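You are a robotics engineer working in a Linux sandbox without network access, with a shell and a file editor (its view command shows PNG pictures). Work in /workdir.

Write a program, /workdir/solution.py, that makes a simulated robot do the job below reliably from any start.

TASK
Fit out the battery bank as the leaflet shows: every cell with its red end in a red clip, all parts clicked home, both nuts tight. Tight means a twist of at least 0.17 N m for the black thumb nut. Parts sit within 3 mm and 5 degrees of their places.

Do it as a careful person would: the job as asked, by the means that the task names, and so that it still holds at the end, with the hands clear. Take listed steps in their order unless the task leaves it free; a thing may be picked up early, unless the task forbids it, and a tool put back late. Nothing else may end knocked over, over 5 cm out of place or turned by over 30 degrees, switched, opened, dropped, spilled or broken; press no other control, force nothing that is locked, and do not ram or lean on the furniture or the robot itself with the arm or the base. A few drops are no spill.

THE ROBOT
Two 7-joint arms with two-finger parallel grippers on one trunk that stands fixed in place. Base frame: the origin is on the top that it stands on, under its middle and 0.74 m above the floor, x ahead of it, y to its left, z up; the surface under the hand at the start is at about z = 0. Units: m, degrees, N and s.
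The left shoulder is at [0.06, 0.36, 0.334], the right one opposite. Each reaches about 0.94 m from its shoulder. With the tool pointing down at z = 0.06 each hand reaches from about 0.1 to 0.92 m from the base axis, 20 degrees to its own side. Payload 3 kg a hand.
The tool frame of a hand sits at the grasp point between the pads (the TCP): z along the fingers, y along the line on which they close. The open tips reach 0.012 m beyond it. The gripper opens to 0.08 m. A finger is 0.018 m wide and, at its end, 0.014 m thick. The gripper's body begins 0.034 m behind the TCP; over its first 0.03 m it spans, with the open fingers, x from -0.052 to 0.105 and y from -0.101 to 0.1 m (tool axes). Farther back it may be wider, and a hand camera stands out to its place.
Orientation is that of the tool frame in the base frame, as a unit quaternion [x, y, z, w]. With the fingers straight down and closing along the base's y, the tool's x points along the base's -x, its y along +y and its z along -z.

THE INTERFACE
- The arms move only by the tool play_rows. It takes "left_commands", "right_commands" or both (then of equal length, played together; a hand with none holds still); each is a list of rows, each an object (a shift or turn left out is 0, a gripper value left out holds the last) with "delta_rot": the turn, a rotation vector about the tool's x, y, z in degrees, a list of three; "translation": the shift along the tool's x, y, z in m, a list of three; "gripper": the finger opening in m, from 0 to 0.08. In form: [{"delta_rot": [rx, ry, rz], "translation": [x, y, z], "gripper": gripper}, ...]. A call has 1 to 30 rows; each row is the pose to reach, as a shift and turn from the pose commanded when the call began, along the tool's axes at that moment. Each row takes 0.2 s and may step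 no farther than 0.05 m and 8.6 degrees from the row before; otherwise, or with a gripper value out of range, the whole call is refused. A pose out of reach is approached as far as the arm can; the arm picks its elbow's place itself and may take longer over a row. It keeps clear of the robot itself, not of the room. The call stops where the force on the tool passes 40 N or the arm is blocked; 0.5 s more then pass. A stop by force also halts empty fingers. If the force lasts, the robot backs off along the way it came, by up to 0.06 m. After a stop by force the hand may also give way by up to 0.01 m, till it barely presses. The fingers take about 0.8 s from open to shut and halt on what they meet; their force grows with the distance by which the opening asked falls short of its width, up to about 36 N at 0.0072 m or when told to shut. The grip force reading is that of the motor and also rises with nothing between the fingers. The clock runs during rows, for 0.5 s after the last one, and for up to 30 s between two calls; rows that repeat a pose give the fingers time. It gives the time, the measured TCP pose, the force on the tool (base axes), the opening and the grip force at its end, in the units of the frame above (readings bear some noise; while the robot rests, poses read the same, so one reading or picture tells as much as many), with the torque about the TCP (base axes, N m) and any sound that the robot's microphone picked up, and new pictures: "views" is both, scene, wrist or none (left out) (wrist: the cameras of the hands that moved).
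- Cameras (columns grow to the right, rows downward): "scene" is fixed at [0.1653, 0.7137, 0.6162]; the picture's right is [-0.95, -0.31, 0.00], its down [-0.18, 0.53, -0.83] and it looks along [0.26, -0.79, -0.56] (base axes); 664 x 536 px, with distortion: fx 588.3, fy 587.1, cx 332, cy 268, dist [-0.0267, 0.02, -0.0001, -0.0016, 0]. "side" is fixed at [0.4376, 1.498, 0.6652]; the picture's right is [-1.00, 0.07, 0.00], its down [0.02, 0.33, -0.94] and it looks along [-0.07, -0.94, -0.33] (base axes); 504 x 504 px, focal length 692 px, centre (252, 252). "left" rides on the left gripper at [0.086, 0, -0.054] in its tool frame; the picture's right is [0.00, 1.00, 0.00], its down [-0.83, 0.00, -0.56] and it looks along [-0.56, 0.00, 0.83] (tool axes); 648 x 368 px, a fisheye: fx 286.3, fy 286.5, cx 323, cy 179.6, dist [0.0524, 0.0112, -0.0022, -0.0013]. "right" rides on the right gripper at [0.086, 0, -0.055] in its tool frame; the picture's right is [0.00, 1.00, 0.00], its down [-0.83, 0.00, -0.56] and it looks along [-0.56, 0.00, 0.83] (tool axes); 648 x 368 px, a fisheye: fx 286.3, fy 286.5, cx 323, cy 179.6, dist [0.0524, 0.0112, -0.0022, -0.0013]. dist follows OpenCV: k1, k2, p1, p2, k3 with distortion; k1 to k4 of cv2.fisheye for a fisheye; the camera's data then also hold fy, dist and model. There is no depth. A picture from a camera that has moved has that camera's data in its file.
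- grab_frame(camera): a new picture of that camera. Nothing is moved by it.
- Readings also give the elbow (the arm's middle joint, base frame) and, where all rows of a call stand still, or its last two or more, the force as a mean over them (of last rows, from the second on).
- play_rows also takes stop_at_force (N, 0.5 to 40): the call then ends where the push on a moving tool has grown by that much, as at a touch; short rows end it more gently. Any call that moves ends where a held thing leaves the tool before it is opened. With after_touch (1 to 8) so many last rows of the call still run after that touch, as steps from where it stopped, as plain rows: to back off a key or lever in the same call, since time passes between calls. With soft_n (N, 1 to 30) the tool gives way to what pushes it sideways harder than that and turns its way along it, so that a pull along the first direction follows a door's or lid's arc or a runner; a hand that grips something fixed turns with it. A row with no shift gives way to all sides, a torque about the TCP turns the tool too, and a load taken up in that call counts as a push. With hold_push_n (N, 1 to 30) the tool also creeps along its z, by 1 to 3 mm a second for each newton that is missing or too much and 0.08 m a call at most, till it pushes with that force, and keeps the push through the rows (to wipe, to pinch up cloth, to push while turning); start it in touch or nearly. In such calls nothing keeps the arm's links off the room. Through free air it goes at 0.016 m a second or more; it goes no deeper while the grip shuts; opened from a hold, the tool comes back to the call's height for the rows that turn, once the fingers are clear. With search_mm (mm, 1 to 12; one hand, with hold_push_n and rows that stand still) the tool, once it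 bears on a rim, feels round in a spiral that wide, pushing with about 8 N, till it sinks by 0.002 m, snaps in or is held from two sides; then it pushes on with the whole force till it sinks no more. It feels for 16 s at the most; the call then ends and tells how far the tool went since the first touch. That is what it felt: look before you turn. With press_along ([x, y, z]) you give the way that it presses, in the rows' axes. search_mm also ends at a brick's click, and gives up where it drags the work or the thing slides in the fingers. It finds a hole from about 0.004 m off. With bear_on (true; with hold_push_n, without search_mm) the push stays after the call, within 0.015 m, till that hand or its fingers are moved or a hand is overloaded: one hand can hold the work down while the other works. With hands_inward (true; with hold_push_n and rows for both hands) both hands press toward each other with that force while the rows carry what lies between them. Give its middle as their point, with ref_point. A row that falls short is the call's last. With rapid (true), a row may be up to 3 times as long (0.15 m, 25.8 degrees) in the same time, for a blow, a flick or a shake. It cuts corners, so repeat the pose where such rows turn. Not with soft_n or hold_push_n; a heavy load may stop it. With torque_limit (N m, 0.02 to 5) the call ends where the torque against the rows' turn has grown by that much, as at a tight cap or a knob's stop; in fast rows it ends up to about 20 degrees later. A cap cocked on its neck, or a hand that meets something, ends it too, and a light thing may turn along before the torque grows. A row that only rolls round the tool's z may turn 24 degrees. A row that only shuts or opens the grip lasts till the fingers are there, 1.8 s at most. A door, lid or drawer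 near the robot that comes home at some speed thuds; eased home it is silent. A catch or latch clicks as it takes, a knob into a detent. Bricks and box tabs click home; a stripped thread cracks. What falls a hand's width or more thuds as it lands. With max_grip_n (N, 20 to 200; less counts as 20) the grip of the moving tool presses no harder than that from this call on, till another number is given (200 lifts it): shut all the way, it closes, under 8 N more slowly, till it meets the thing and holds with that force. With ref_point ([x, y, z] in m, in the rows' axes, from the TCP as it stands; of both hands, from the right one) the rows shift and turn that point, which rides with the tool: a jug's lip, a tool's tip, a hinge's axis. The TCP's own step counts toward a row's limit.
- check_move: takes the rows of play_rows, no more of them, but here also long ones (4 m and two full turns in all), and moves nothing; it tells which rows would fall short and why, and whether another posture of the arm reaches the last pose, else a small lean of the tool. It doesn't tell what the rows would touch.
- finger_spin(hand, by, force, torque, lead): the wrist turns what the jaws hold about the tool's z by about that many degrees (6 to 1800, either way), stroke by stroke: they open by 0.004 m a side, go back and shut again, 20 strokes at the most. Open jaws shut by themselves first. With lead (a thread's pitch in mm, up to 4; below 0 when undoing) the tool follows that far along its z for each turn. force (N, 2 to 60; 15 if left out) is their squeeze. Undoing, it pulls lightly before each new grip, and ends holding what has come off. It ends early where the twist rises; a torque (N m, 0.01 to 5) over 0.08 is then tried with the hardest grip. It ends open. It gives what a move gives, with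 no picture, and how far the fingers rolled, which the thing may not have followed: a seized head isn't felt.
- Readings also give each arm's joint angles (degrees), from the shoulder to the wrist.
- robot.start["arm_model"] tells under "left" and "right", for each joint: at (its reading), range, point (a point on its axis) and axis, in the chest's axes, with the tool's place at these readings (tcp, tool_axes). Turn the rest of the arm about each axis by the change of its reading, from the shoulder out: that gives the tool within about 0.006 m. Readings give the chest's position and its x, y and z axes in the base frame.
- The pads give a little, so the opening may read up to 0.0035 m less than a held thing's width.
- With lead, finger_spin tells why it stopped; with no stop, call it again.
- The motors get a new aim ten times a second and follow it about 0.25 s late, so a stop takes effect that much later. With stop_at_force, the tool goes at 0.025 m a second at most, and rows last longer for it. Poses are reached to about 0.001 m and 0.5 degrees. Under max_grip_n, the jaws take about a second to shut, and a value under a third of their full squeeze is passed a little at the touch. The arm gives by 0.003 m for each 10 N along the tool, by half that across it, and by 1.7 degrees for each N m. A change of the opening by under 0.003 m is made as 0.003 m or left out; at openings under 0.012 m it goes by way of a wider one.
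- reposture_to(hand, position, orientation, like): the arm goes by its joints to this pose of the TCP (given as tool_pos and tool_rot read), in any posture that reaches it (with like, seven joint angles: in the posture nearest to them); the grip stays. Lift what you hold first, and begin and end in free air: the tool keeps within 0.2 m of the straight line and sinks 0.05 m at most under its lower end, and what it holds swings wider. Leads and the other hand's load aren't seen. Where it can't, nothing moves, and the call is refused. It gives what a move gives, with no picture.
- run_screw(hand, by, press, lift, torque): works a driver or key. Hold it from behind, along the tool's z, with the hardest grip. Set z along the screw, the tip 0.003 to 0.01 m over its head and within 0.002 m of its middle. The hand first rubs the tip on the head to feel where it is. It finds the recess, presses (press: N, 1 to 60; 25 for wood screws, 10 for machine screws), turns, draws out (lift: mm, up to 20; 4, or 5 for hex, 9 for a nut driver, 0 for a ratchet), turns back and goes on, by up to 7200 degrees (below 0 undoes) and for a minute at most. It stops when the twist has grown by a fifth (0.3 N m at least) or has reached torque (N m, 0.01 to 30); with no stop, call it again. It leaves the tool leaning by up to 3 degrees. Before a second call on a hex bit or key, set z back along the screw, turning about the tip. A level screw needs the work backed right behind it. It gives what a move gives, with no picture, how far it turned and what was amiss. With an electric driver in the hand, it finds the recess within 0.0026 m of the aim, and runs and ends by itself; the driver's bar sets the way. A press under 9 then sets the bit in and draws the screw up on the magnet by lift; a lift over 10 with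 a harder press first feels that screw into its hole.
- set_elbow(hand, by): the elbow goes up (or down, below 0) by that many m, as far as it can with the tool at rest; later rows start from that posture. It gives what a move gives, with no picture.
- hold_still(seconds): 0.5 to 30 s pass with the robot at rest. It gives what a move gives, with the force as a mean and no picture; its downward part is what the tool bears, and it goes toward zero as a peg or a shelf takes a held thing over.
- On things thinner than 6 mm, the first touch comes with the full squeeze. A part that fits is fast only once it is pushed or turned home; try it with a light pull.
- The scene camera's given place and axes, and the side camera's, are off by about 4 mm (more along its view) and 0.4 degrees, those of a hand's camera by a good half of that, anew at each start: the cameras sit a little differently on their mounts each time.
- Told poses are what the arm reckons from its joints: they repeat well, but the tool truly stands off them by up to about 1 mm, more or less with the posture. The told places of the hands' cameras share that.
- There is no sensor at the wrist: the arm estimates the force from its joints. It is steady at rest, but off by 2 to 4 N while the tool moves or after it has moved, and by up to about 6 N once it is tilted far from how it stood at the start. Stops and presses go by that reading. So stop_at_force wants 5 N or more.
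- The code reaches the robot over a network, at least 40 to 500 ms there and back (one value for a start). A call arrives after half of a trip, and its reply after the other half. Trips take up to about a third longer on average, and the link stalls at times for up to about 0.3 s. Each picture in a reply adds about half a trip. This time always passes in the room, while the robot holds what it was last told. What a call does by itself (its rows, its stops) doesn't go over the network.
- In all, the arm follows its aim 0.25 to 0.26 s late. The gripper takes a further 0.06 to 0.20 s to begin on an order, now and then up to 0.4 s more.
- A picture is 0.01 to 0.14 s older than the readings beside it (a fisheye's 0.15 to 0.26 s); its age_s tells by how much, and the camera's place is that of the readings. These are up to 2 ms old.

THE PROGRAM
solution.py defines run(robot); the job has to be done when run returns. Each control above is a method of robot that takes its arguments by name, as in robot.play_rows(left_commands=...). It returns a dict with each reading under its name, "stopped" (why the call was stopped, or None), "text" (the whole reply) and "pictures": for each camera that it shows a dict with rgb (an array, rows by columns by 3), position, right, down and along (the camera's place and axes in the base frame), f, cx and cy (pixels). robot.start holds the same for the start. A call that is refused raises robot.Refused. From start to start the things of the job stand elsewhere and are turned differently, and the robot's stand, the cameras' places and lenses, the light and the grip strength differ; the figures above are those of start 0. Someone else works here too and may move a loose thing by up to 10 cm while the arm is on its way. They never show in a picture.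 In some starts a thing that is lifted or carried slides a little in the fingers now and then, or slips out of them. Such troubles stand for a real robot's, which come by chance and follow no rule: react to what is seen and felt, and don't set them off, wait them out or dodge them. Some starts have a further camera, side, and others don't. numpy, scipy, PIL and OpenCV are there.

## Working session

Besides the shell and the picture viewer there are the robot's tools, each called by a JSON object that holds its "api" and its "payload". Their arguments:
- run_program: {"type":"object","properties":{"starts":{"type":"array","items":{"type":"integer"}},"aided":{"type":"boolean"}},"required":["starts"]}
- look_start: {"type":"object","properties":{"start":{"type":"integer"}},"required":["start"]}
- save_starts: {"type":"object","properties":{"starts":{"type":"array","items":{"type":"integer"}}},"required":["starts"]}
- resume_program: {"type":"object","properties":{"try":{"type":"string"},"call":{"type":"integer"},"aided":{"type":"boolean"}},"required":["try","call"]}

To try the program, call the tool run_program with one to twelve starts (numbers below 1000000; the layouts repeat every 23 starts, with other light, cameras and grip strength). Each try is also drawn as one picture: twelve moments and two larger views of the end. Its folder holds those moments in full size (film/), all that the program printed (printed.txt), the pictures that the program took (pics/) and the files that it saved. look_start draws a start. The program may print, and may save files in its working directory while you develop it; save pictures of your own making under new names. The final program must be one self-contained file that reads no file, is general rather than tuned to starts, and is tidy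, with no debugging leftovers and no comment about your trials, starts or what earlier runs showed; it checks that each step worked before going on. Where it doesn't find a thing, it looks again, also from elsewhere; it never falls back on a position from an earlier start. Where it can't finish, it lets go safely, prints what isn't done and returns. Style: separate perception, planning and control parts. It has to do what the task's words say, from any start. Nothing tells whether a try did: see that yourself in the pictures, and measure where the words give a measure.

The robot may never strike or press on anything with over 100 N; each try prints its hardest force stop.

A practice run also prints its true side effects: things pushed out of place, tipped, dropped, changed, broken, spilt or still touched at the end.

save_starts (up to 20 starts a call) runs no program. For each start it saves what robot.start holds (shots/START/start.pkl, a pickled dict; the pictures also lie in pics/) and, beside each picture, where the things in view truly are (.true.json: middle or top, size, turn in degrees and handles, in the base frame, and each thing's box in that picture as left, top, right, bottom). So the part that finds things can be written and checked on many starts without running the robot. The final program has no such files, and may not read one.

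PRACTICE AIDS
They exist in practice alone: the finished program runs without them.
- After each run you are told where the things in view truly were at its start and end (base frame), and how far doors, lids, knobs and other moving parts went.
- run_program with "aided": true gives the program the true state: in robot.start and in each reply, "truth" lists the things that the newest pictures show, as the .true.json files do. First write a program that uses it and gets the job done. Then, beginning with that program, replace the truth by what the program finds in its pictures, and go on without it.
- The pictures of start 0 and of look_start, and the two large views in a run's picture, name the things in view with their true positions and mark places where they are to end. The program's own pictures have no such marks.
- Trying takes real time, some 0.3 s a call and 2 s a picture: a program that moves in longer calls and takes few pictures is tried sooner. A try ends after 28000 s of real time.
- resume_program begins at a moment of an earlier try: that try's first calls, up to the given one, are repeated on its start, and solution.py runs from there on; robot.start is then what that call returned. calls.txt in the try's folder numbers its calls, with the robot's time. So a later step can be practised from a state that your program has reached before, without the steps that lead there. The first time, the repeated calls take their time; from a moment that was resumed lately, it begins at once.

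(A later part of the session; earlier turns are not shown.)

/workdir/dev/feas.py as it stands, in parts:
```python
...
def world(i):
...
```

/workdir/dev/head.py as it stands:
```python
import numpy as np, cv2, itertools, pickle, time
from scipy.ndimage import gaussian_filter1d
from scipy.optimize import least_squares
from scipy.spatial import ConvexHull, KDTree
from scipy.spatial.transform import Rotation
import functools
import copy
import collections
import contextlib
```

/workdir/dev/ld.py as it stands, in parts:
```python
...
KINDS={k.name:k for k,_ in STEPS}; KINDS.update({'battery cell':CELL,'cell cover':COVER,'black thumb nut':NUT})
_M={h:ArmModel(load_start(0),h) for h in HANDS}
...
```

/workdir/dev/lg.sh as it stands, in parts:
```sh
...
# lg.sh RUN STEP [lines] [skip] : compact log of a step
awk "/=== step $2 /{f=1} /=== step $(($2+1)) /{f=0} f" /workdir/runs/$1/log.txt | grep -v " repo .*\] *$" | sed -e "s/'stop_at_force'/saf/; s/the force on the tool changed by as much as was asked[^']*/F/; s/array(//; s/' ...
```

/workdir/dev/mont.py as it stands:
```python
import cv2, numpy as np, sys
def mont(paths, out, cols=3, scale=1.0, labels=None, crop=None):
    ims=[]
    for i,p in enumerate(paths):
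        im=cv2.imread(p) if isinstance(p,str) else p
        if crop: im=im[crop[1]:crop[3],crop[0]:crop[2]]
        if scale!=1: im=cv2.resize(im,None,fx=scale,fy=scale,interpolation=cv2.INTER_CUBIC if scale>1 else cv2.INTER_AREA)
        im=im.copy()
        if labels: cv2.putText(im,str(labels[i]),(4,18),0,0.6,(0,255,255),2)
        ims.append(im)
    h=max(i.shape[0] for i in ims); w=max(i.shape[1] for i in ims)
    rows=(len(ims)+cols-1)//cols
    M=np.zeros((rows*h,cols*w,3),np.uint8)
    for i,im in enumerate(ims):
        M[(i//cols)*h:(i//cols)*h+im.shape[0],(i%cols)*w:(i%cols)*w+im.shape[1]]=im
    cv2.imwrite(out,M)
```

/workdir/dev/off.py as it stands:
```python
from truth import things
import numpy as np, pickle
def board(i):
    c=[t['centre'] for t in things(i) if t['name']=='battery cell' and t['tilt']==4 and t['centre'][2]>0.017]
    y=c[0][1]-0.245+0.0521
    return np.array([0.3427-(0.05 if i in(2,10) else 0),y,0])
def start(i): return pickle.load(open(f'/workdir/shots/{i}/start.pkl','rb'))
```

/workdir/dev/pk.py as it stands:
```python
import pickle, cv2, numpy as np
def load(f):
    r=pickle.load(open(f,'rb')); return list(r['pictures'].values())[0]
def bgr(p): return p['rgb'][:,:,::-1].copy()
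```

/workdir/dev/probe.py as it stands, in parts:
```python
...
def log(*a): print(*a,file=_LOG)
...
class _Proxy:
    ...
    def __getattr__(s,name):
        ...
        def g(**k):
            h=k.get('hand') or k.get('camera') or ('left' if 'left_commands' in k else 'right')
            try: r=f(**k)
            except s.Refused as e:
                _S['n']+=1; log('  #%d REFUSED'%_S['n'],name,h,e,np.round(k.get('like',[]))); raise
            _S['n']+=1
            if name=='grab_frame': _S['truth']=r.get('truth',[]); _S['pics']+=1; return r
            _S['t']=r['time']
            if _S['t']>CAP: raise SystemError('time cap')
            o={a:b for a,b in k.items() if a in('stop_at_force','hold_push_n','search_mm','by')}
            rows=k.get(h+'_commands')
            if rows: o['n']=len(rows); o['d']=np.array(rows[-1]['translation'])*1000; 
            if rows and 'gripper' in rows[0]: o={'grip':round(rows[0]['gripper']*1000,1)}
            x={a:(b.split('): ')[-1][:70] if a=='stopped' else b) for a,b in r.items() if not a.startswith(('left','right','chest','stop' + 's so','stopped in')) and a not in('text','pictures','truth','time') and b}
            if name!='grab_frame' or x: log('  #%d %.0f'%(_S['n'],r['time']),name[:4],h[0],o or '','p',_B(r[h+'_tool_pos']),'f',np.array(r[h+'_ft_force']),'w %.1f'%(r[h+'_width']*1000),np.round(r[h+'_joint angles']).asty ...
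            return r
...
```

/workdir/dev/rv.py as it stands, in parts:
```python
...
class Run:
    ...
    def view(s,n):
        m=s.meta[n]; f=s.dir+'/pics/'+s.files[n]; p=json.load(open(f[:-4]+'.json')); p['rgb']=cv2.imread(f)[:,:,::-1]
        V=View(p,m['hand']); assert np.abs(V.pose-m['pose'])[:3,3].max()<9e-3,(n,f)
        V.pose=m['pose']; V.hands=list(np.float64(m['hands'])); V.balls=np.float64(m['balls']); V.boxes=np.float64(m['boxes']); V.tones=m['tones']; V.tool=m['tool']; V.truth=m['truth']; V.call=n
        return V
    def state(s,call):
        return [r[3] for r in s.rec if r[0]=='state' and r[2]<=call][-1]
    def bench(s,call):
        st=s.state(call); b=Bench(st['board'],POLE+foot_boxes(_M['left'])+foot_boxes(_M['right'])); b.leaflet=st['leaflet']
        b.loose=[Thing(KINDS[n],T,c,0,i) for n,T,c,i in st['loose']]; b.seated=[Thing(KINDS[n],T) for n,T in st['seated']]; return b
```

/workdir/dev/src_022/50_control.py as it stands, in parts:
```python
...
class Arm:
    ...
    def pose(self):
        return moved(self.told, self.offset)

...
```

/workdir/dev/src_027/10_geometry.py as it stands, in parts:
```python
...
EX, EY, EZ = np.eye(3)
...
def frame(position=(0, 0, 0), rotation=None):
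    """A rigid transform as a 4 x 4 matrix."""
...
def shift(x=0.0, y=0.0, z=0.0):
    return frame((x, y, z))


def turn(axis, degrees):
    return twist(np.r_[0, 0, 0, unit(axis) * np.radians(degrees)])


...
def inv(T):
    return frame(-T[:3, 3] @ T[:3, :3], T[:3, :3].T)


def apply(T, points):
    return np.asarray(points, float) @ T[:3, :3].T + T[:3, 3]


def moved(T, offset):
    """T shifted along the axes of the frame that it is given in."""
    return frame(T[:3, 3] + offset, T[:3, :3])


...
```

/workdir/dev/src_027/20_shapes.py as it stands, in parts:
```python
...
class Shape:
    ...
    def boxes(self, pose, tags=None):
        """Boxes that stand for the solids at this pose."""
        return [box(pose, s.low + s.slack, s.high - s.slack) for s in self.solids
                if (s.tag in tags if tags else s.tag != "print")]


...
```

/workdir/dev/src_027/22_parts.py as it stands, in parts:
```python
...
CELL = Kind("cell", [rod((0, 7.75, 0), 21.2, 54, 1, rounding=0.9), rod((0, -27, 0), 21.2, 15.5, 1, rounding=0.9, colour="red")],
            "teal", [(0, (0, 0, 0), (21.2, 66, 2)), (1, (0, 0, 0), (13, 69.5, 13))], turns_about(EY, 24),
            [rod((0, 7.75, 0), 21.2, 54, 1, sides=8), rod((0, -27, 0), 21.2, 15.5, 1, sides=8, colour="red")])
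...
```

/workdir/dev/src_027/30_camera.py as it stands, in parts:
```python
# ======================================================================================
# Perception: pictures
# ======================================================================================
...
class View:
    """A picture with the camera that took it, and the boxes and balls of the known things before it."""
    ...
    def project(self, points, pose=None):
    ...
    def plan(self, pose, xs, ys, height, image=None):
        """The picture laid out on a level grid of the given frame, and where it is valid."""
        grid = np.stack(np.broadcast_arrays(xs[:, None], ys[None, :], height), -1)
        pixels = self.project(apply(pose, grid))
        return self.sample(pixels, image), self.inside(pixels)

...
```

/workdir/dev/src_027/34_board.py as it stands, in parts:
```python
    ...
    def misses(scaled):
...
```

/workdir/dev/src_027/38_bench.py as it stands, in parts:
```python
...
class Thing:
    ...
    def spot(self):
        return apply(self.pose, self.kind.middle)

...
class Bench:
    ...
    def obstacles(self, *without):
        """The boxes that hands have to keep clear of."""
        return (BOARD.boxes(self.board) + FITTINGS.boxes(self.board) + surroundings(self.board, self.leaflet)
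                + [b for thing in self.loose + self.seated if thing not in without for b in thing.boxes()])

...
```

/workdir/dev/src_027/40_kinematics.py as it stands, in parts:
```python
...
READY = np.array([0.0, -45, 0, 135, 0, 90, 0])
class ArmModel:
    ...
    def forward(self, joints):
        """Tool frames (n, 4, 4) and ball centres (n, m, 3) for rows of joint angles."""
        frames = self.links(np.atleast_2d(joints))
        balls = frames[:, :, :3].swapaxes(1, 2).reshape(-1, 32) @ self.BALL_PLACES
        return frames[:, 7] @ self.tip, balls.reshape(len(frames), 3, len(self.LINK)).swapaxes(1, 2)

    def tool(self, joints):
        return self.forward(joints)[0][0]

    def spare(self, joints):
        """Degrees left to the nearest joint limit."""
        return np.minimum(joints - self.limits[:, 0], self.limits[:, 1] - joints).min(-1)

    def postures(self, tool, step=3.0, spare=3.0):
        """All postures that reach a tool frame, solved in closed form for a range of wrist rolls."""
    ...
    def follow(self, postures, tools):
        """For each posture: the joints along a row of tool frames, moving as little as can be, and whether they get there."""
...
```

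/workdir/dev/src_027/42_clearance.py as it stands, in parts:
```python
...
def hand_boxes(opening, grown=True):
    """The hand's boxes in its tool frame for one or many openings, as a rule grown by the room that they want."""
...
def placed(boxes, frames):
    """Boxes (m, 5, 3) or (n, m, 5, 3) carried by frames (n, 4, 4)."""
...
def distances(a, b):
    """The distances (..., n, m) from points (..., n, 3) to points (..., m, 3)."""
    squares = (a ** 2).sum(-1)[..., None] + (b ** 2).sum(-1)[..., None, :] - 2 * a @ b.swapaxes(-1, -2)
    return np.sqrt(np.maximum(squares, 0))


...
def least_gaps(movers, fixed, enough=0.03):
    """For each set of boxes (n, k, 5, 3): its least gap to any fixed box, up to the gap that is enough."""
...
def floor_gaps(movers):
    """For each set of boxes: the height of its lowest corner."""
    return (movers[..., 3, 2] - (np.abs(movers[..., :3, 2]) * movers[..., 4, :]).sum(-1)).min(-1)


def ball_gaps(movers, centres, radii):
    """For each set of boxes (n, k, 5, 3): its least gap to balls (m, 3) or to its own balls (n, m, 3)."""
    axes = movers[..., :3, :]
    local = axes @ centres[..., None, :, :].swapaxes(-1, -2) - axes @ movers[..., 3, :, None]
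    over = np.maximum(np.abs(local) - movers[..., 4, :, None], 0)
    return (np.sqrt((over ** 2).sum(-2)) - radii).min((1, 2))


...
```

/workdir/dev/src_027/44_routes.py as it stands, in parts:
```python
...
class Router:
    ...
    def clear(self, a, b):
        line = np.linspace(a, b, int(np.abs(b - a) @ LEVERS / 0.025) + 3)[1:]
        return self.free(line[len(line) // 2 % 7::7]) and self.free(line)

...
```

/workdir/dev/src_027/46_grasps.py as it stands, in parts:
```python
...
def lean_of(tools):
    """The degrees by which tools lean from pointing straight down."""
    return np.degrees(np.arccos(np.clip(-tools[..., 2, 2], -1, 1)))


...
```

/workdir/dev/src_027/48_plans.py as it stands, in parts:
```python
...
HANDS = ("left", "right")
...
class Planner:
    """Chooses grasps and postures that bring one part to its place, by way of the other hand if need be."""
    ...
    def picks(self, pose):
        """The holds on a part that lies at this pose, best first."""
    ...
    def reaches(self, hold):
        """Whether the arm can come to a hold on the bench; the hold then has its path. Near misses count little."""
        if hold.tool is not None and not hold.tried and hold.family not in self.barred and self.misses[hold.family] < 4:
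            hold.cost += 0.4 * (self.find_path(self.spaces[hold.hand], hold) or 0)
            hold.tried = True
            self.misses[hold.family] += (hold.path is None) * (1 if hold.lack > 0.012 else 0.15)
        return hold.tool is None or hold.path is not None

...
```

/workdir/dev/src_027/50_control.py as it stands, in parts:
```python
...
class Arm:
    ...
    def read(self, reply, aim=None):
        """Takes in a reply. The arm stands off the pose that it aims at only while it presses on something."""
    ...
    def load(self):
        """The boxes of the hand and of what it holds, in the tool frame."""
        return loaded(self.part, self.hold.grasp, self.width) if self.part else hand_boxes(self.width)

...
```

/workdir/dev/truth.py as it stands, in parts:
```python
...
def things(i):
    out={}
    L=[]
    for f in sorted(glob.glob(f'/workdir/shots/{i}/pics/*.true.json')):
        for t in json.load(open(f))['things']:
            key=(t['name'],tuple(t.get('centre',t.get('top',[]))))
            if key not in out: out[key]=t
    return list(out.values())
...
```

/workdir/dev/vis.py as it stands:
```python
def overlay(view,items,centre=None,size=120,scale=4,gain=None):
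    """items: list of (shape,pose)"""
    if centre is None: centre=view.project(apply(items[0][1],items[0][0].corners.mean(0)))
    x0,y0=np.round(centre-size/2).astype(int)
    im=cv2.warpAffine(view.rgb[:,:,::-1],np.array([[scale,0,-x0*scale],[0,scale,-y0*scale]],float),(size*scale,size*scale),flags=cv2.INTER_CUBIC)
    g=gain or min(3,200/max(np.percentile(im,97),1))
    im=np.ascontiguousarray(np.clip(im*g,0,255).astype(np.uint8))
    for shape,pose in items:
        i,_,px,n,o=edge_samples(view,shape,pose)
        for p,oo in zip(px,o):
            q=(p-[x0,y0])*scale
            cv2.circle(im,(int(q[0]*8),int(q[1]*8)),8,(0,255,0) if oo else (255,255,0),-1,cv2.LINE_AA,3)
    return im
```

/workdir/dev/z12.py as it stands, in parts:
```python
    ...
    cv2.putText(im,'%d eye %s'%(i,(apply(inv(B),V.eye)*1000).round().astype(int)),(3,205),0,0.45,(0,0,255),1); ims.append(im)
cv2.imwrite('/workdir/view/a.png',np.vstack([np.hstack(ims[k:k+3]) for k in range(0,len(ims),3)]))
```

```bash
cd /workdir/dev; cat > z30.py <<'EOF'
from rv import *
import re
# for every touch/drag call: model gaps at the end pose, and whether it fell short
M=_M['right']
def terms(q,w):
    tools,balls=M.forward(q); load=placed(hand_boxes(w,False),tools); R=M.RADIUS; S=Space
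    sel=np.flatnonzero(S.BEHIND_WRIST)
    g=np.array([[ball_gaps(load[:,[p]],balls[:,[b]],R[[b]])[0] for b in sel] for p in range(load.shape[1])])
    p,b=np.unravel_index(g.argmin(),g.shape)
    a=distances(balls[:,S.TRUNK],balls[:,S.FOREARM])[0]-R[S.TRUNK,None]-R[S.FOREARM]
    i,j=np.unravel_index(a.argmin(),a.shape)
    return 'hand %.0f (piece %d ball %d) link %.0f (%d-%d) spare %.0f'%(g.min()*1000,p,sel[b],a.min()*1000,np.flatnonzero(S.TRUNK)[i],np.flatnonzero(S.FOREARM)[j],M.spare(q))
for name in sys.argv[1:]:
    r=Run(name); L=open(r.dir+'/log.txt').read().split('\n'); B=r.state(10**6)['board']
    for n,l in enumerate(L):
        if l.startswith("drag ('right'"):
            q=None; T=None
            for m in L[n+1:n+30]:
                if m.startswith(('inspect','plan','===')): break
                k=re.search(r'repo r .*w \S+ \[([^\]]*)\]',m)
                if k and T is None: q=np.array(k.group(1).split(),float)
                k=re.search(r'last look .* view (\d+)',m)
                if k:
                    meta=r.meta[int(k.group(1))]; T=meta['tool']; P=M.postures(T,0.1,0.0); P=P[np.abs(P-q).max(1)<12]
                    if not len(P): T=None; break
                    q=P[np.argmin(np.linalg.norm(M.forward(P)[1][:,:26]-meta['balls'][-39:-13,:3],axis=2).max(1))]
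                    print(name,k.group(1),q.round())
                k=re.search(r"#(\d+) \d+ play r .*'d': array\(\[([^\]]*)\]\)\} p \[([^\]]*)\].* w (\S+)",m)
                if k and T is not None:
                    d=np.array(k.group(2).split(','),float)/1000; p=apply(B,np.array(k.group(3).split(),float)/1000); w=float(k.group(4))/1000
                    want=apply(T,d); T2=T.copy(); T2[:3,3]=p
                    path,ok=M.follow(q[None],[moved(T,(p-T[:3,3])*s) for s in np.linspace(0,1,12)]); q=path[0,-1]; T=T2
                    short=np.linalg.norm(want-p)*1000
                    if short>3 and 'stopped' not in m: print('   #%s SHORT %.0f'%(k.group(1),short),terms(q,w),q.round())
                    elif q[3]>160 : print('   #%s ok'%k.group(1),terms(q,w))
EOF
export OMP_NUM_THREADS=1 OPENBLAS_NUM_THREADS=1; python z30.py 027_start27 | cut -c1-150; ls ../runs | tail -22 | tr '\n' ' '
```

```text
021_start14 022_start26 022_start32 022_start35 022_start37 023_start26 023_start32 023_start35 023_start37 024_start25 024_start33 024_start49 024_start55 025_start33 026_start27 026_start48 026_start56 026_start78 027_start27 027_start36 027_start40 027_start79 Traceback (most recent call last):
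  File "/workdir/dev/z30.py", line 4, in <module>
    M=_M['right']
      ^^
NameError: name '_M' is not defined. Did you mean: 'MM'?
```

```bash
cd /workdir/dev; sed -i 's/^from rv import \*/from rv import *\nfrom ld import _M/' z30.py; export OMP_NUM_THREADS=1 OPENBLAS_NUM_THREADS=1; python z30.py 027_start27 027_start36 027_start40 | cut -c1-150
```

```text
027_start27 128 [ 17.  19.  55. 153. -15.  14.  95.]
027_start27 613 [ -2.  13.  -6. 163. 156. -12.   8.]
   #614 SHORT 5 hand 24 (piece 2 ball 1) link 42 (2-40) spare 7 [ 10.  17. -10. 165. 157.  -6.  14.]
   #615 ok hand 46 (piece 2 ball 1) link 59 (4-40) spare 1
   #616 ok hand 47 (piece 2 ball 2) link 58 (5-40) spare -5
027_start27 630 [-46.  15.  60. 165. 152.  -9.  54.]
   #631 SHORT 9 hand 30 (piece 2 ball 1) link 37 (11-36) spare 6 [-27.  14.  44. 168. 150.  -1.  60.]
   #632 ok hand 51 (piece 2 ball 1) link 28 (11-36) spare 5
   #633 SHORT 12 hand 52 (piece 2 ball 2) link 10 (11-36) spare 1 [-62.  14.  74. 165. 158. -12.  48.]
027_start27 648 [-61.  25.  74. 164. 141. -12. -98.]
   #649 SHORT 8 hand 31 (piece 3 ball 2) link 37 (11-36) spare 6 [-57.  24.  65. 166. 136.  -7. -98.]
   #650 ok hand 37 (piece 1 ball 1) link 31 (11-36) spare 1
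   #651 ok hand 38 (piece 1 ball 2) link 17 (11-36) spare -5
027_start27 667 [ 29.  13. -12. 165. 154. -12.  28.]
   #668 ok hand 24 (piece 2 ball 1) link 32 (7-36) spare 7
   #669 ok hand 25 (piece 2 ball 1) link 33 (7-36) spare 8
   #670 SHORT 76 hand 25 (piece 2 ball 1) link 31 (7-36) spare 7 [ 34.  21. -21. 167. 150.  -2.  29.]
   #671 ok hand 31 (piece 2 ball 1) link 53 (7-37) spare 2
027_start27 690 [ 10.  10.  -2. 167. 155.  -8.  29.]
   #691 SHORT 29 hand 26 (piece 2 ball 1) link 47 (6-37) spare 7 [ 12.  12.  -5. 167. 154.  -6.  30.]
   #692 ok hand 27 (piece 2 ball 1) link 49 (6-38) spare 5
   #693 ok hand 28 (piece 2 ball 2) link 50 (5-39) spare -2
027_start27 708 [ 22.  12.  -7. 166. 149. -12.  33.]
   #709 ok hand 25 (piece 2 ball 1) link 30 (7-36) spare 6
   #710 ok hand 25 (piece 2 ball 1) link 30 (7-36) spare 6
   #711 SHORT 80 hand 25 (piece 2 ball 1) link 30 (7-36) spare 6 [ 32.  20. -20. 168. 145.  -2.  36.]
   #712 ok hand 29 (piece 2 ball 1) link 54 (6-38) spare 2
027_start27 725 [ 22.  14. -22. 164. 151. -10.  12.]
   #726 ok hand 32 (piece 2 ball 1) link 38 (7-36) spare 8
   #727 ok hand 32 (piece 2 ball 1) link 38 (7-36) spare 8
   #728 SHORT 63 hand 31 (piece 1 ball 1) link 35 (2-40) spare 9 [ 29.  21. -24. 165. 153.  -2.  16.]
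   #729 SHORT 41 hand 31 (piece 1 ball 1) link 35 (2-40) spare 9 [ 29.  21. -24. 165. 153.  -2.  16.]
027_start27 746 [  32.   16.  -54.  163. -159.  -10.  -40.]
   #747 ok hand 24 (piece 2 ball 1) link 31 (7-36) spare 6
   #748 SHORT 7 hand 24 (piece 2 ball 1) link 34 (7-36) spare 6 [   9.   16.  -35.  167. -158.   -0.  -46.]
   #749 SHORT 31 hand 30 (piece 2 ball 1) link 35 (7-36) spare 7 [  15.   16.  -40.  166. -157.   -3.  -46.]
   #750 SHORT 11 hand 30 (piece 2 ball 1) link 15 (8-36) spare 4 [  32.   14.  -56.  167. -160.   -7.  -41.]
027_start27 766 [ 42.  17. -34. 166. 146. -11.  38.]
   #767 SHORT 4 hand 24 (piece 2 ball 1) link 24 (7-37) spare 7 [ 47.  22. -30. 167. 151.  -6.  42.]
   #768 ok hand 49 (piece 2 ball 2) link 28 (8-36) spare 2
   #769 ok hand 52 (piece 2 ball 2) link 22 (8-36) spare -5
027_start27 785 [  15.   13.  -17.  164.  139.  -10. -160.]
   #786 ok hand 27 (piece 3 ball 2) link 39 (7-36) spare 8
   #787 ok hand 26 (piece 3 ball 2) link 38 (7-36) spare 8
   #788 SHORT 56 hand 24 (piece 1 ball 1) link 34 (7-36) spare 8 [  30.   22.  -28.  166.  142.    0. -157.]
   #789 SHORT 41 hand 23 (piece 1 ball 1) link 34 (7-36) spare 8 [  30.   22.  -28.  166.  141.    0. -157.]
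027_start27 804 [ -7.   2. -13. 169. 158.  -8.  -5.]
   #805 SHORT 37 hand 30 (piece 1 ball 2) link 33 (8-36) spare 5 [ -4.   4. -15. 169. 156.  -6.  -2.]
   #806 ok hand 30 (piece 1 ball 2) link 35 (5-40) spare 5
   #807 ok hand 37 (piece 0 ball 2) link 37 (5-40) spare -2
027_start27 823 [ -10.    8.   -5.  165.  150.   -2. -177.]
   #824 ok hand 22 (piece 1 ball 2) link 24 (7-36) spare 6
   #825 ok hand 23 (piece 1 ball 2) link 25 (7-36) spare 7
   #826 ok hand 28 (piece 1 ball 2) link 43 (7-36) spare 8
   #827 ok hand 78 (piece 1 ball 1) link 91 (15-26) spare 13
   #828 ok hand 87 (piece 1 ball 1) link 92 (15-26) spare 13
   #829 ok hand 105 (piece 1 ball 2) link 80 (15-26) spare 8
027_start40 508 [-36.  23.   1. 132.  -1.  25. -74.]
```

```bash
cd /workdir/dev; cat > z31.py <<'EOF'
from rv import *
from ld import _M
r=Run('027_start27')
for call in (99,266):
    b=r.bench(call); st=r.state(call)
    th=min((t for t in b.loose if t.kind is CELL),key=lambda t:np.linalg.norm(t.spot[:2]-[0.12,0.02]))
    if call==99: th.pose=[x for x in r.rec if x[0]=='last' and x[2]==105][0][3]
    print('cell at',th.spot*1000,th.pose[:3,1], 'board',apply(inv(b.board),th.spot)*1000)
    place=b.board@shift(0.036,-0.04,0.029)
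    P=Planner(_M,b.obstacles(th),{h:READY for h in HANDS},CELL,place)
    pk=P.picks(th.pose); print(len(pk))
    for h in pk[:12]: print(h.hand,'%.1f'%h.cost,lean_of(h.tool).round(),(h.tool[:3,3]*1000).round(),h.tool[:3,0].round(1),round(h.opening*1000),P.reaches(h),h.lack)
    tools=th.pose@P.grasps.frames; keep=(lean_of(tools)<66)&(np.abs(tools[:,2,1])<0.6)
    tools=tools[keep]; w=P.grasps.widths[keep]; fl=floor_gaps(placed(hand_boxes(w),tools)); tools=tools[fl>0.0008]; w=w[fl>0.0008]
    room=least_gaps(placed(hand_boxes(w+0.004),tools),P.boxes,0.03)
    for k in np.argsort(-room)[:6]:
        g=[least_gaps(placed(hand_boxes(w[k]+0.004),tools[[k]]),P.boxes[[j]],0.03)[0] for j in range(len(P.boxes))]; j=np.argmin(g)
        print('  room %.1f'%(room[k]*1000),lean_of(tools[k]).round(),(tools[k,:3,3]*1000).round(),tools[k,:3,0].round(1),'box',(P.boxes[j,3]*1000).round(),(P.boxes[j,4]*1000).round())
EOF
export OMP_NUM_THREADS=1 OPENBLAS_NUM_THREADS=1; python z31.py; python - <<'EOF'
from ld import *
for i in (0,4,7,11,14):
    B=true_board(i)
    print(i,[(t['name'][:12],(apply(inv(B),np.array(t.get('centre',t.get('top'))))*1000).round().astype(int).tolist(),(np.array(t['size'])*1000).round().astype(int).tolist()) for t in things(i) if t['name'] not in KINDS and 'size' in t])
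EOF
```

```text
cell at [108.0128   8.9658  10.5577] [-0.8551 -0.5185 -0.0002] board [-234.99    256.8463   10.4572]
0
  room -6.4 17.0 [113.  11.  19.] [ 0.8  0.5 -0.3] box [383. 651.  48.] [148. 602.  48.]
  room -6.6 7.0 [127.  20.  18.] [0.9 0.5 0. ] box [383. 651.  48.] [148. 602.  48.]
  room -6.6 7.0 [127.  19.  19.] [0.9 0.5 0. ] box [383. 651.  48.] [148. 602.  48.]
  room -6.6 7.0 [127.  20.  16.] [0.9 0.5 0. ] box [383. 651.  48.] [148. 602.  48.]
  room -6.8 17.0 [121.  18.  19.] [ 0.8  0.5 -0.3] box [383. 651.  48.] [148. 602.  48.]
  room -7.1 37.0 [113.   0.  24.] [-0.4  0.7  0.6] box [ 0.  0. 45.] [48. 48. 45.]
cell at [155.2828  48.093   10.559 ] [-0.8593 -0.5114 -0.0001] board [-187.7106  295.9622   10.4586]
0
  room -1.2 17.0 [173.  58.  19.] [-0.8 -0.5 -0.3] box [-20.   0.  98.] [92. 38. 18.]
  room -3.9 17.0 [165.  53.  19.] [-0.8 -0.5 -0.3] box [ 0.  0. 45.] [48. 48. 45.]
  room -5.0 17.0 [172.  60.  19.] [-0.8 -0.5 -0.3] box [-20.   0.  98.] [92. 38. 18.]
  room -7.1 8.0 [175.  58.  19.] [-0.9 -0.5 -0. ] box [383. 651.  48.] [148. 602.  48.]
  room -7.1 8.0 [175.  59.  18.] [-0.9 -0.5 -0. ] box [383. 651.  48.] [148. 602.  48.]
  room -7.1 8.0 [175.  59.  16.] [-0.9 -0.5 -0. ] box [383. 651.  48.] [148. 602.  48.]
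0 []
4 []
7 []
11 []
14 []
```

```bash
cd /workdir/dev; cat > z32.py <<'EOF'
from feas import *
from ld import _M
for i in (4,11):
    b=world(i); place=b.board@shift(0.036,-0.04,0.029)
    for th in [t for t in b.loose if t.kind is CELL and t.spot[2]<0.015]:
        P=Planner(_M,b.obstacles(th),{h:READY for h in HANDS},CELL,place)
        out=[]
        for a in (0,-8,8,-15,15,-22,22,-30,30):
            pose=frame(th.spot)@turn(EZ,a)@frame(-th.spot)@th.pose; P.misses.clear()
            pk=P.picks(pose); out.append('%d:%d/%d%s'%(a,len(pk),sum(map(P.reaches,pk[:40])),'P' if P.plan(pk)[0] else ''))
        print(i,(apply(inv(b.board),th.spot)*1000).round(),th.pose[:2,1].round(2),' '.join(out))
    print('leaflet',(apply(inv(b.board),b.leaflet[:3,3])*1000).round())
EOF
export OMP_NUM_THREADS=1 OPENBLAS_NUM_THREADS=1; python z32.py
cat > z33.py <<'EOF'
from ld import *
ims=[]
for i in (0,2,4,7,9,10,11,12,14,16,19,21):
    s=load_start(i); V=View(s['pictures']['scene']); B=true_board(i)
    xs,ys=np.meshgrid(np.arange(260,-200,-1.5),np.arange(480,220,-1.5),indexing='ij')
    P=apply(B,np.c_[xs.ravel(),ys.ravel(),np.full(xs.size,0.0)]/1000); uv=V.project(P)
    uv=uv[0] if isinstance(uv,tuple) else uv
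    im=cv2.remap(np.ascontiguousarray(s['pictures']['scene']['rgb'][:,:,::-1]),*np.float32(uv[:,:2]).reshape(*xs.shape,2).transpose(2,0,1),cv2.INTER_LINEAR)
    f=lambda x,y:(int((480-y)/1.5),int((260-x)/1.5))
    cv2.rectangle(im,f(-108,297),f(188,480),(0,0,255),1); cv2.putText(im,str(i),(2,14),0,0.5,(255,255,255),1); ims.append(im)
cv2.imwrite('/workdir/view/a.png',np.vstack([np.hstack(ims[:6]),np.hstack(ims[6:])]))
EOF
python z33.py
```

```text
4 [-235.  256.   11.] [-0.86 -0.52] 0:0/0 -8:0/0 8:16/16P -15:0/0 15:18/18P -22:0/0 22:14/14P -30:18/12P 30:10/10P
4 [ 57. 134.  11.] [1.   0.07] 0:342/40P -8:376/40P 8:342/40P -15:320/40P 15:48/40P -22:200/40P 22:0/0 -30:0/0 30:0/0
4 [189. 219.  11.] [ 0.12 -0.99] 0:188/39P -8:292/40P 8:186/39P -15:424/40P 15:140/40P -22:548/40P 22:106/40P -30:878/40P 30:88/30P
leaflet [253. -80.   0.]
11 [-130.  219.   11.] [0.39 0.92] 0:86/0 -8:102/0 8:140/0P -15:112/0 15:230/0P -22:182/0P 22:456/0 -30:396/2P 30:756/30P
11 [116. 103.  11.] [1.   0.07] 0:1248/40P -8:1204/40P 8:1146/40P -15:1056/40P 15:982/40P -22:1050/40P 22:1006/40P -30:1098/40P 30:1122/40P
leaflet [260. -58.  -0.]Traceback (most recent call last):
  File "/workdir/dev/z33.py", line 6, in <module>
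    P=apply(B,np.c_[xs.ravel(),ys.ravel(),np.full(xs.size,0.0)]/1000); uv=V.project(P)
  File "/workdir/src/10_geometry.py", line 45, in apply
    return np.asarray(points, float) @ T[:3, :3].T + T[:3, 3]
                                       ~^^^^^^^^
IndexError: too many indices for array: array is 1-dimensional, but 2 were indexed
```

View /workdir/view/a.png

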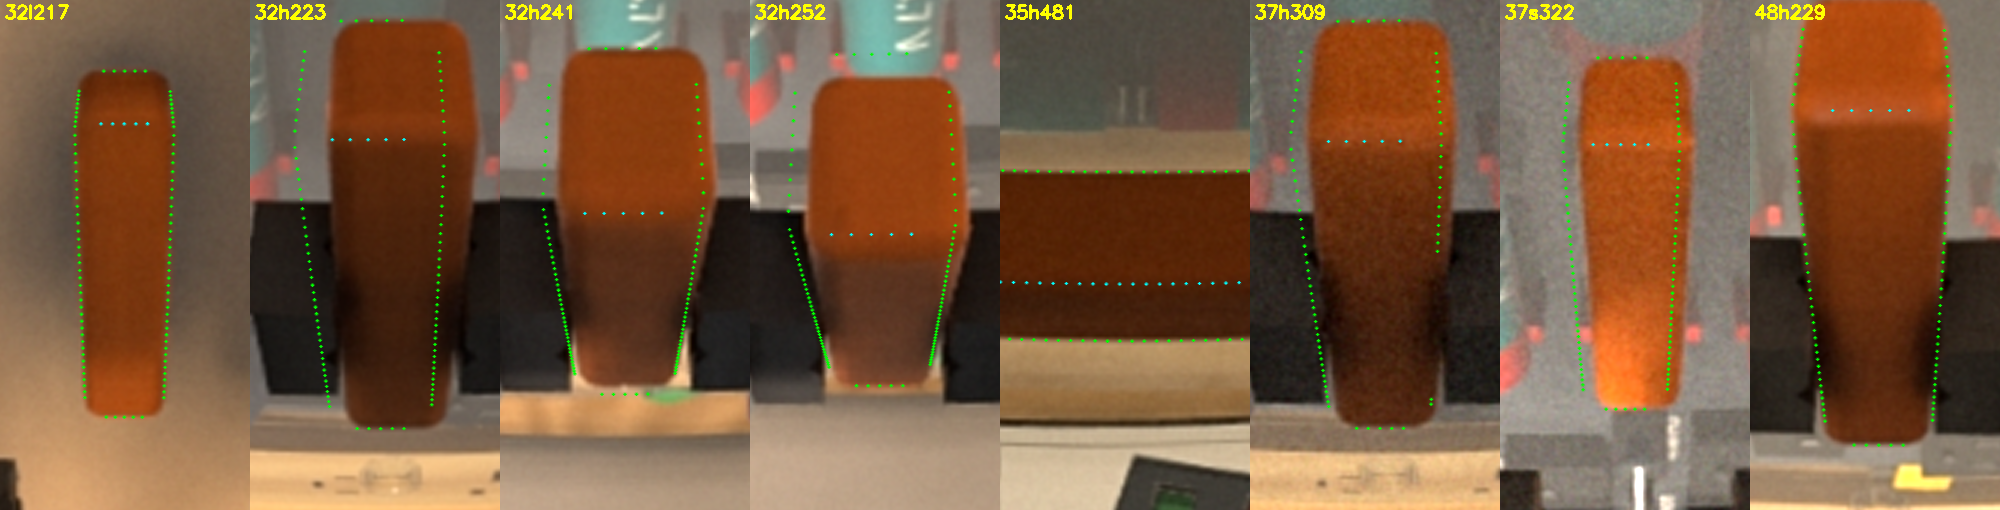

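```bash
cd /workdir/dev; sed -i "s/B=true_board(i)/B=pickle.load(open(f'cal\/{i}.pkl','rb'))[0]/" z33.py; export OMP_NUM_THREADS=1 OPENBLAS_NUM_THREADS=1; python z33.py
```

```text
(no output)
```

View /workdir/view/a.png

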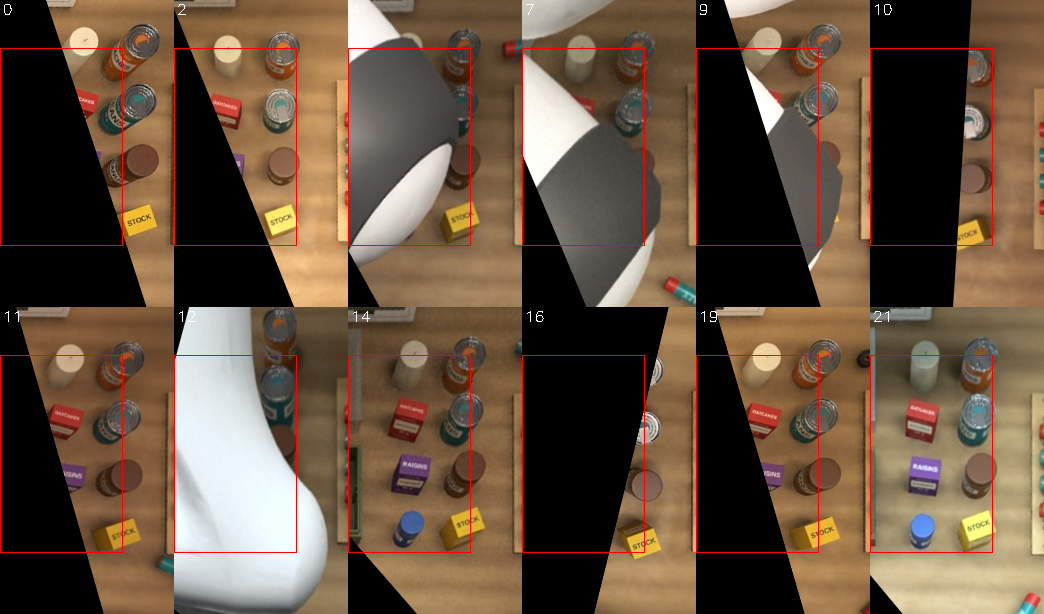

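```bash
cd /workdir; python - <<'EOF'
import pickle,glob,collections,re
for f in glob.glob('runs/*/out.pkl'):
    try: o=pickle.load(open(f,'rb'))
    except Exception as e: continue
    t=[x[-1] for x in o if isinstance(x,tuple) and x and x[0]=='check']
    if t:
        print(f,len(t)); c=collections.Counter(re.sub(r'[\d.]+(, [\d]+)*','N',x) for x in t)
        for k,v in c.most_common(8): print('  ',v,k[:260])
EOF
cat src/54_finding.py; sed -n '/^def shows_in_place/,/^def /p;/^def is_in_place/,/^def /p' src/3*.py; cat src/48_turns.py
```

```text
runs/018_start9/out.pkl 518
   355 right hand would fall short: row N (row N: the arm would meet the robot's body; short by N m and N degrees; no clear posture reaches the last pose from here)
   154 left hand would fall short: row N (row N: the arm would meet the robot's body; short by N m and N degrees; no clear posture reaches the last pose from here)
   5 right hand would fall short: row N (row N: joint N at its end (N is at the shoulder); short by N m and N degrees; no clear posture reaches the last pose from here)
   2 right hand would fall short: row N (row N: the arm would meet the robot's body; short by N m and N degrees; no clear posture reaches the last pose from here; it does with the tool turned by [NNN] degrees about the base axes)
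   1 right hand would fall short: row N (row N: the arm would meet the robot's body; short by N m and N degrees; no clear posture reaches the last pose from here; it does with the tool turned by [NN, -N] degrees about the base axes)
   1 right hand would fall short: row N (row N: the arm would meet the robot's body; short by N m and N degrees; no clear posture reaches the last pose from here; it does with the tool turned by [-NNN] degrees about the base axes)
runs/018_start14/out.pkl 518
   356 right hand would fall short: row N (row N: the arm would meet the robot's body; short by N m and N degrees; no clear posture reaches the last pose from here)
   147 left hand would fall short: row N (row N: the arm would meet the robot's body; short by N m and N degrees; no clear posture reaches the last pose from here)
   6 right hand would fall short: row N (row N: joint N at its end (N is at the shoulder); short by N m and N degrees; no clear posture reaches the last pose from here)
   6 left hand would fall short: row N (row N: the arm would meet the other arm; short by N m and N degrees; no clear posture reaches the last pose from here)
   2 right hand would fall short: row N (row N: the arm would meet the robot's body; short by N m and N degrees; no clear posture reaches the last pose from here; it does with the tool turned by [-NN, -N] degrees about the base axes)
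   1 left hand would fall short: row N (row N: the arm would meet the robot's body; short by N m and N degrees; no clear posture reaches the last pose from here; it does with the tool turned by [-NNN] degrees about the base axes)


# ======================================================================================
# Control: looking for things
# ======================================================================================

class Finder:
    """Takes the hand cameras to where the bench wants looking at."""

    LOOKOUT = np.array([18.0, -33, 0, 126, 0, 121, 10])
    # Spots round the board (its frame, mm) from over which the whole bench is seen.
    SURVEY = [(-170, 150), (170, 130), (-190, -150), (160, -180), (-120, -440), (170, -440)]

    def __init__(self, crew):
        self.crew = crew

    @property
    def bench(self):
        return self.crew.bench

    def look_at(self, spot, distance, rise, earlier=(), hands=HANDS):
        """A list of one picture of the bench round a spot, or an empty one if no camera gets there."""
        view = self.crew.look_at(np.r_[spot[:2], max(spot[2] + 0.022, 0.045)], distance, rise, earlier, hands)
        return [view] if view else []

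    def take_bearings(self):
        """Finds the board and the leaflet, learns how the cameras sit, and takes stock of the parts."""
        crew, views = self.crew, []
        for swing in (0, 25, -12, 12, 0):
            for arm in crew.arms.values():
                with contextlib.suppress(Trouble):
                    if swing or not views:
                        crew.make_room_for(arm)
                    crew.travel(arm, self.LOOKOUT + swing * np.eye(7)[0])
                    views.append(crew.look(arm))
            board = find_board(views) if views else None
            if board is not None and self.calibrate_on(board, views):
                break
        else:
            raise Impasse("the board is nowhere to be seen")
        self.bench.spot_leaflet(views)
        for x, y in self.SURVEY:
            views += self.look_at(apply(self.bench.board, (x * MM, y * MM, 0)), 0.27, 78)
        self.bench.spot_leaflet(views)
        for view in views:
            self.bench.take_in(view)
        self.bench.take_stock()

    def calibrate_on(self, board, views):
        """Adds pictures of the board's marks to the views and sets both arms right by them; tells whether that worked."""
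        crew = self.crew
        crew.bench, close = Bench(board, crew.feet), []
        for hand in HANDS:
            own = []
            for distance, rise in ((0.26, 75), (0.17, 62), (0.17, 62), (0.17, 62)):
                own += self.look_at(board[:3, 3], distance, rise, own, (hand,))
            close += own
        board, mounts, counts = calibrate(views + close, board, {hand: arm.mount for hand, arm in crew.arms.items()})
        views += close
        if min(counts.values()) < 12:
            return False
        self.bench.board = board
        for hand, arm in crew.arms.items():
            arm.mount = mounts[hand]
        for view in views:
            view.pose = view.tool @ mounts[view.hand]
        return True

    def inspect(self, thing):
        """Looks at a loose thing from close by till it is plain how it lies; returns it as now known, or None."""
        bench, views, found = self.bench, [], None
        for count in range(1, 6):
            for view in self.look_at(thing.spot, 0.13, 55, views):
                bench.take_in(view)
                views.append(view)
                if count > 1 and not shows(view, found or thing):
                    views, found = [view], None
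            if views and count != 2:
                found = bench.identify(thing.kind.colour, (found or thing).spot, views[-3:], True, found or thing)
                if not found or (found.lead > 100 and (len(views) >= 3 or (found.flat and not found.kind.pinned))):
                    break
        bench.loose.remove(thing)
        if not found:
            self.look_round(thing.spot)
            return None
        bench.loose = [other for other in bench.loose if other not in bench.clashes(found)] + [found]
        bench.review(found, views[-3:])
        return found

    def look_round(self, spot):
        """Takes stock anew round a spot where things have changed."""
        bench, views = self.bench, []
        bench.forget(spot, 0.13)
        for _ in range(2):
            for view in self.look_at(spot, 0.24, 76, views):
                bench.take_in(view)
                views.append(view)
        bench.take_stock(region=bench.around(spot, 0.16))

    def find(self, kind):
        """A loose part of this kind, seen from close by; of several, the one nearest to the board."""
        bench, sweeps = self.bench, 0
        for _ in range(40):
            likely = [thing for thing in bench.loose
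                      if thing.kind is kind or (thing.kind.colour == kind.colour and not thing.inspected)]
            if likely:
                thing = self.inspect(max(likely, key=lambda t: (t.kind is kind, not t.awkward, min(t.credence, 0.5),
                                                                -np.linalg.norm(t.spot - bench.board[:3, 3]))))
                if thing and thing.kind is kind:
                    return thing
                continue
            spot, want = bench.least_known(kind.colour)
            if want < 0.08:
                if sweeps == 2:
                    break
                sweeps += 1
                bench.forget(spot, np.inf)
                for thing in bench.loose:
                    thing.inspected &= thing.kind.colour != kind.colour
            for view in self.look_at(spot, 0.24 - 0.03 * sweeps, 76 - 12 * sweeps):
                bench.take_in(view)
            bench.take_stock([kind.colour])
        raise Impasse(f"no {kind.name} is to be found")
def shows_in_place(view, kind, place):
    """Whether a picture shows a part in its place."""
    pose, (seen,) = refine([view], kind.shape, place, (4, 3, 2, 1.5), near_pose(place, [0.002] * 3 + [0.05] * 3), slack=SLACK)
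    return (is_in_place(kind, pose, place) and agreement(view, kind.shape, seen) > 0.35
            and (kind.colour not in HUES or colour_fit(view, kind, seen)[0] > 0))


def is_in_place(kind, pose, place):
def is_in_place(kind, pose, place):
    return np.linalg.norm(apply(pose - place, kind.middle)) < 0.003 and turned_apart(kind, pose, place) < 9


# ======================================================================================
# Perception: what is where on the bench
# ======================================================================================

class Thing:
    """One part, loose or in its place.

    Its lead is how much likelier its pose is than any quite different one; flat tells that it lies on level ground,
    and awkward that no way was found to take it as it lies.
    """

    def __init__(self, kind, pose, credence=1.0, lead=0.0, inspected=False):
        self.kind, self.pose, self.credence, self.lead, self.inspected = kind, pose, credence, lead, inspected
        self.flat = self.awkward = False

    @property
    def spot(self):
        return apply(self.pose, self.kind.middle)

    def boxes(self, tags=None):
        return self.kind.shape.boxes(self.pose, tags)


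def credence(kind, views, pose):


# ======================================================================================
# Planning: turning a nut
# ======================================================================================

NUT_WIDTH = 0.0236
# The shortest and the longest stroke of the hand (degrees).
SHORT_STROKE, LONG_STROKE = 40, 140


def stroke_from(space, joints, load):
    """The stroke that a hand can make about its z while its joints keep off their ends: its start and length (degrees)."""
    tool, ends = space.model.tool(joints), []
    for step in (-10, 10):
        end, path = 0, joints[None]
        while abs(end) < 2 * LONG_STROKE:
            (path,), (arrived,) = space.model.follow(path, [tool @ turn(EZ, end + step)])
            if not arrived or space.model.spare(path)[0] < 3.2 or path[0, 3] < 40 or space.room(path, load)[0] < 0.002:
                break
            end += step
        ends.append(end)
    length = min(ends[1] - ends[0], LONG_STROKE)
    return max((sum(ends) - length) / 2, -170), length


def turning_hold(planner):
    """The hold for turning a nut at any height on its stud, with an arm that is not folded up and has long strokes."""
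    found = []
    for hand, yaw in itertools.product(HANDS, range(0, 360, 15)):
        grasp = shift(z=0.0175) @ turn(EZ, yaw) @ turn(EY, 180)
        hold = Hold(hand, grasp, NUT_WIDTH, 0, planner.place @ grasp, NUT_WIDTH + 0.008, (EZ * 0.035,))
        if planner.reaches(hold):
            length = stroke_from(planner.spaces[hand], hold.path[-1], hand_boxes(hold.opening))[1]
            if length >= SHORT_STROKE:
                found.append((hold.cost + 3 * LONG_STROKE / length + 2 * (hold.path[-1, 3] > 155), hold))
    return min(found, key=lambda option: option[0], default=[None])[-1]
```

```bash
cd /workdir; awk "/=== step 2 /{f=1} /=== step 3 /{f=0} f" runs/027_start27/log.txt | sed -e "s/'stop_at_force'/saf/; s/the force on the tool changed by as much as was asked[^']*/F/; s/array(//; s/'//g; s/  */ /g; s/\[ /[/g; s/np.float64//g" | grep -v "repo .*\] *$" | awk '/^plan cell . None/{n++; if(n>12) next} {print}' | cut -c1-200 | sed -n '28,80p'; grep -n "^bearings" runs/027_start27/log.txt | cut -c1-900
```

```text
plan cell 4 None 0.0s
plan cell 2 None 0.0s
drag (left, (6.0), (0.0), [2., 26., 55., 160., -67., 24., 105.]), array([12.9, 15.3, 0. ])) 6.9s
 #139 307 play l {grip: 0.0} p [24.2 607.7 490.8] f [-0.7 0.8 0.4] w 0.0 
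last look cell view 144 [0.8 -0. 0.1] q 0.88 err [-0.2 -0.1 0.6] tilt 97/27
 #145 321 play l {saf: 7, n: 6, d: [-0.2, -0.4, 44.5])} p [-202.1 307.3 39.2] f [-0.9 3.2 0.3] w 0.0 
 #146 323 play l {saf: 6, n: 7, d: [-1.3, -0.3, 11.2])} p [-201. 306.8 34.3] f [0.1 1.2 0.4] w 0.0 {stopped: F}
 #147 326 play l {saf: 25, n: 12, d: [-8.5, 18. , 2.6])} p [-189.1 322.5 32.4] f [-0.8 0.9 -0.6] w 0.0 
 #148 328 play l {n: 6, d: [-0.8, -0.5, -52. ])} p [-185.9 317.3 83.3] f [0. 0.7 -0.9] w 0.0 
inspect cell [-185.3 307.9 10.5] -> cell [-187.7 296. 10.5] cr 1.24 lead 1209 flat 1 err [0.3 -0.9 0.6] tilt 37/9 0.9s view 150
plan cell 0 None 0.0s
plan cell 2 None 5.6s
drag None 7.0s
TROUBLE no way was found to bring the cell to its place 
inspect cell [-2.7 192.9 17.6] -> cell [-3. 192.1 17.6] cr 1.12 lead 1129 flat 1 err [-0. -0.7 -0.3] tilt 23/4 1.1s view 153
plan cell 30 [(r, 21, 37, 8), (r, 21, 24, 0)] 0.1s
drag (left, (0.0), (0.0), [-9., 51., 59., 129., -71., 45., -162.]), array([-11.4, 42.5, 0. ])) 1.3s
last look cell view 155 [-0.6 1.5 0.2] q 0.82 err [-0.6 0.8 -0.2] tilt 23/4
 #156 356 play l {saf: 7, n: 7, d: [-1.2, 0.1, 44.8])} p [-3.6 193.5 45.3] f [0.5 0.1 0.7] w 0.0 
 #157 357 play l {saf: 6, n: 7, d: [-0.1, 0. , 11. ])} p [-3.3 193.9 41.3] f [0. 1.1 1.8] w 0.0 {stopped: F}
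 #158 362 play l {saf: 25, n: 18, d: [-43.6, 6. , 2. ])} p [-13.8 235.4 41. ] f [0.6 -2.1 6.2] w 0.0 
 #159 364 play l {n: 6, d: [1.2, -0.3, -52. ])} p [-15. 235. 90.8] f [-0.6 1.2 0.1] w 0.0 
inspect cell [-14.1 233.4 17.6] -> cell [-5.8 226.5 17.6] cr 0.69 lead 169 flat 1 err [-0.8 0.7 -0.3] tilt 83/27 1.2s view 161
plan cell 10 [(l, 21, 37, 17), (r, 21, None, False)] 2.1s
 #162 371 play l {grip: 37.2} p [18.5 250.3 105.5] f [-0.5 0.5 0.3] w 37.1 
last look cell view 164 [0.3 0.5 0.4] q 0.63 err [-0.5 1.2 0. ] tilt 83/27
 #165 376 play l {saf: 8, n: 6, d: [-0.4, -1.3, 49.8])} p [-7.9 247.2 26.2] f [-1. 0.9 -0.1] w 37.1 
 #166 377 play l {grip: 0.0} p [-8. 247.3 26.2] f [-0.9 1. 0.1] w 19.8 
 #167 380 play l {n: 7, d: [0.4, 0. , -50. ])} p [-13.3 234.5 74.8] f [1.2 1.1 1. ] w 0.0 {stopped: the held thing left the tool; the commanded pose is now the measured o}
plan cell 1 [(l, 21, None, False), (r, 21, None, False)] 0.9s
TROUBLE the cell has slipped out of the left hand 
 #170 388 play l {grip: 0.0} p [36.7 138.9 168.4] f [-2. -1.6 1.3] w 0.0 
inspect cell [-6.3 229.2 17. ] -> cell [-5.2 228. 17.6] cr 1.22 lead 1164 flat 1 err [-0.2 0.1 -0.3] tilt 97/27 1.1s view 176
plan cell 4 [(r, 21, 37, 17), (l, 70, None, False)] 4.8s
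 #179 411 play r {grip: 37.2} p [23.4 -112.4 491.3] f [-0.4 0.2 -0.6] w 36.8 
last look cell view 182 [-0.8 1.2 0.3] q 0.56 err [-1. 1.4 -0. ] tilt 97/27
 #183 420 play r {saf: 8, n: 6, d: [-1.7, 0.7, 50.4])} p [-5.4 240.4 26. ] f [-0.7 0.6 -1.4] w 36.8 
 #184 421 play r {grip: 0.0} p [-5.5 240.6 26. ] f [-0.6 0.8 -1.1] w 19.8 
 #185 424 play r {n: 7, d: [0.1, -0.1, -50. ])} p [1.3 228.2 74.1] f [-0.5 -0.2 -1.7] w 19.8 
plan cell 1 [(r, 21, None, False), (l, 70, None, False)] 2.8s
held cell view 188 [1.6 -0. -1.5 0. 0.4 0. ] q 0.63 err [-1.1 -0.8 -0.5] tilt 98/101 0.5s
 #189 436 play l {grip: 80.0} p [24.1 608. 491.2] f [-0.9 -0.6 -1. ] w 79.7 
last look cell view 193 [-0.5 0.1 -0.2] q 0.68 err [-0.6 -0.8 0.3] tilt 98/101
 #194 447 play l {saf: 8, n: 6, d: [-0.3, -0.3, 49.6])} p [35.9 137.1 191.5] f [-1.8 -0.3 1.7] w 79.7 
 #195 449 play l {grip: 0.0} p [36. 137.1 192. ] f [-1.9 0.1 3.4] w 68.5 
 #196 450 play r {grip: 32.2} p [33.9 125.6 178.6] f [-4.7 -3.3 2.2] w 31.7 
 #197 452 play r {n: 6, d: [0.7, -0.2, -50.1])} p [28.2 77. 186.8] f [-3.8 -2.2 2.3] w 31.7 
plan cell 1 [(l, 70, None, False), (r, 21, None, False)] 0.8s
 #200 REFUSED reposture_to left it found no way there; nothing moved [0. 24. 47. 126. 101. 26. -144.]
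 #202 REFUSED reposture_to left it found no way there; nothing moved [0. 24. 47. 126. 101. 26. -144.]
held cell view 205 [-0.6 -0.2 -2.2 -0.2 -0.7 0.1] q -0.62 err [-0.7 1.2 159.7] tilt 151/140 1.4s
 #206 471 repo r p [24.3 -112.6 491.1] f [-0.6 0.4 -0.1] w 31.7 [0 -45 0 135 0 90 26] {stopped: the held thing left the tool; the commanded pose is now the measured o, stopped (left hand): the held th
TROUBLE the right arm was stopped on its way 
24:bearings [ 343.1 -247.8    0.1] 19s [('cell', (185, 220, 17), 0.7), ('cell', (-235, 254, 15), 0.9), ('cell', (-4, 199, 19), 0.6), ('cell', (34, 192, 21), 0.8), ('cell', (56, 135, 13), 1.0), ('cell', (-43, 194, 20), 0.8), ('orange fuse', (162, -375, 10), 1.0), ('cover', (154, -21, 12), 1.1), ('black relay', (-177, -204, 14), 1.0), ('nut', (203, -189, 8), 0.9), ('nut', (131, -163, 9), 1.0), ('purple relay', (-203, -345, 17), 0.9), ('volt meter', (98, -213, 17), 1.2), ('charging module', (35, -477, 22), 0.9), ('green fuse', (-74, -455, 11), 1.0), ('yellow fuse', (-152, -113, 5), 0.8), ('blue fuse', (208, -256, 8), 1.0), ('isolator link', (-138, -440, 13), 0.9)]
```

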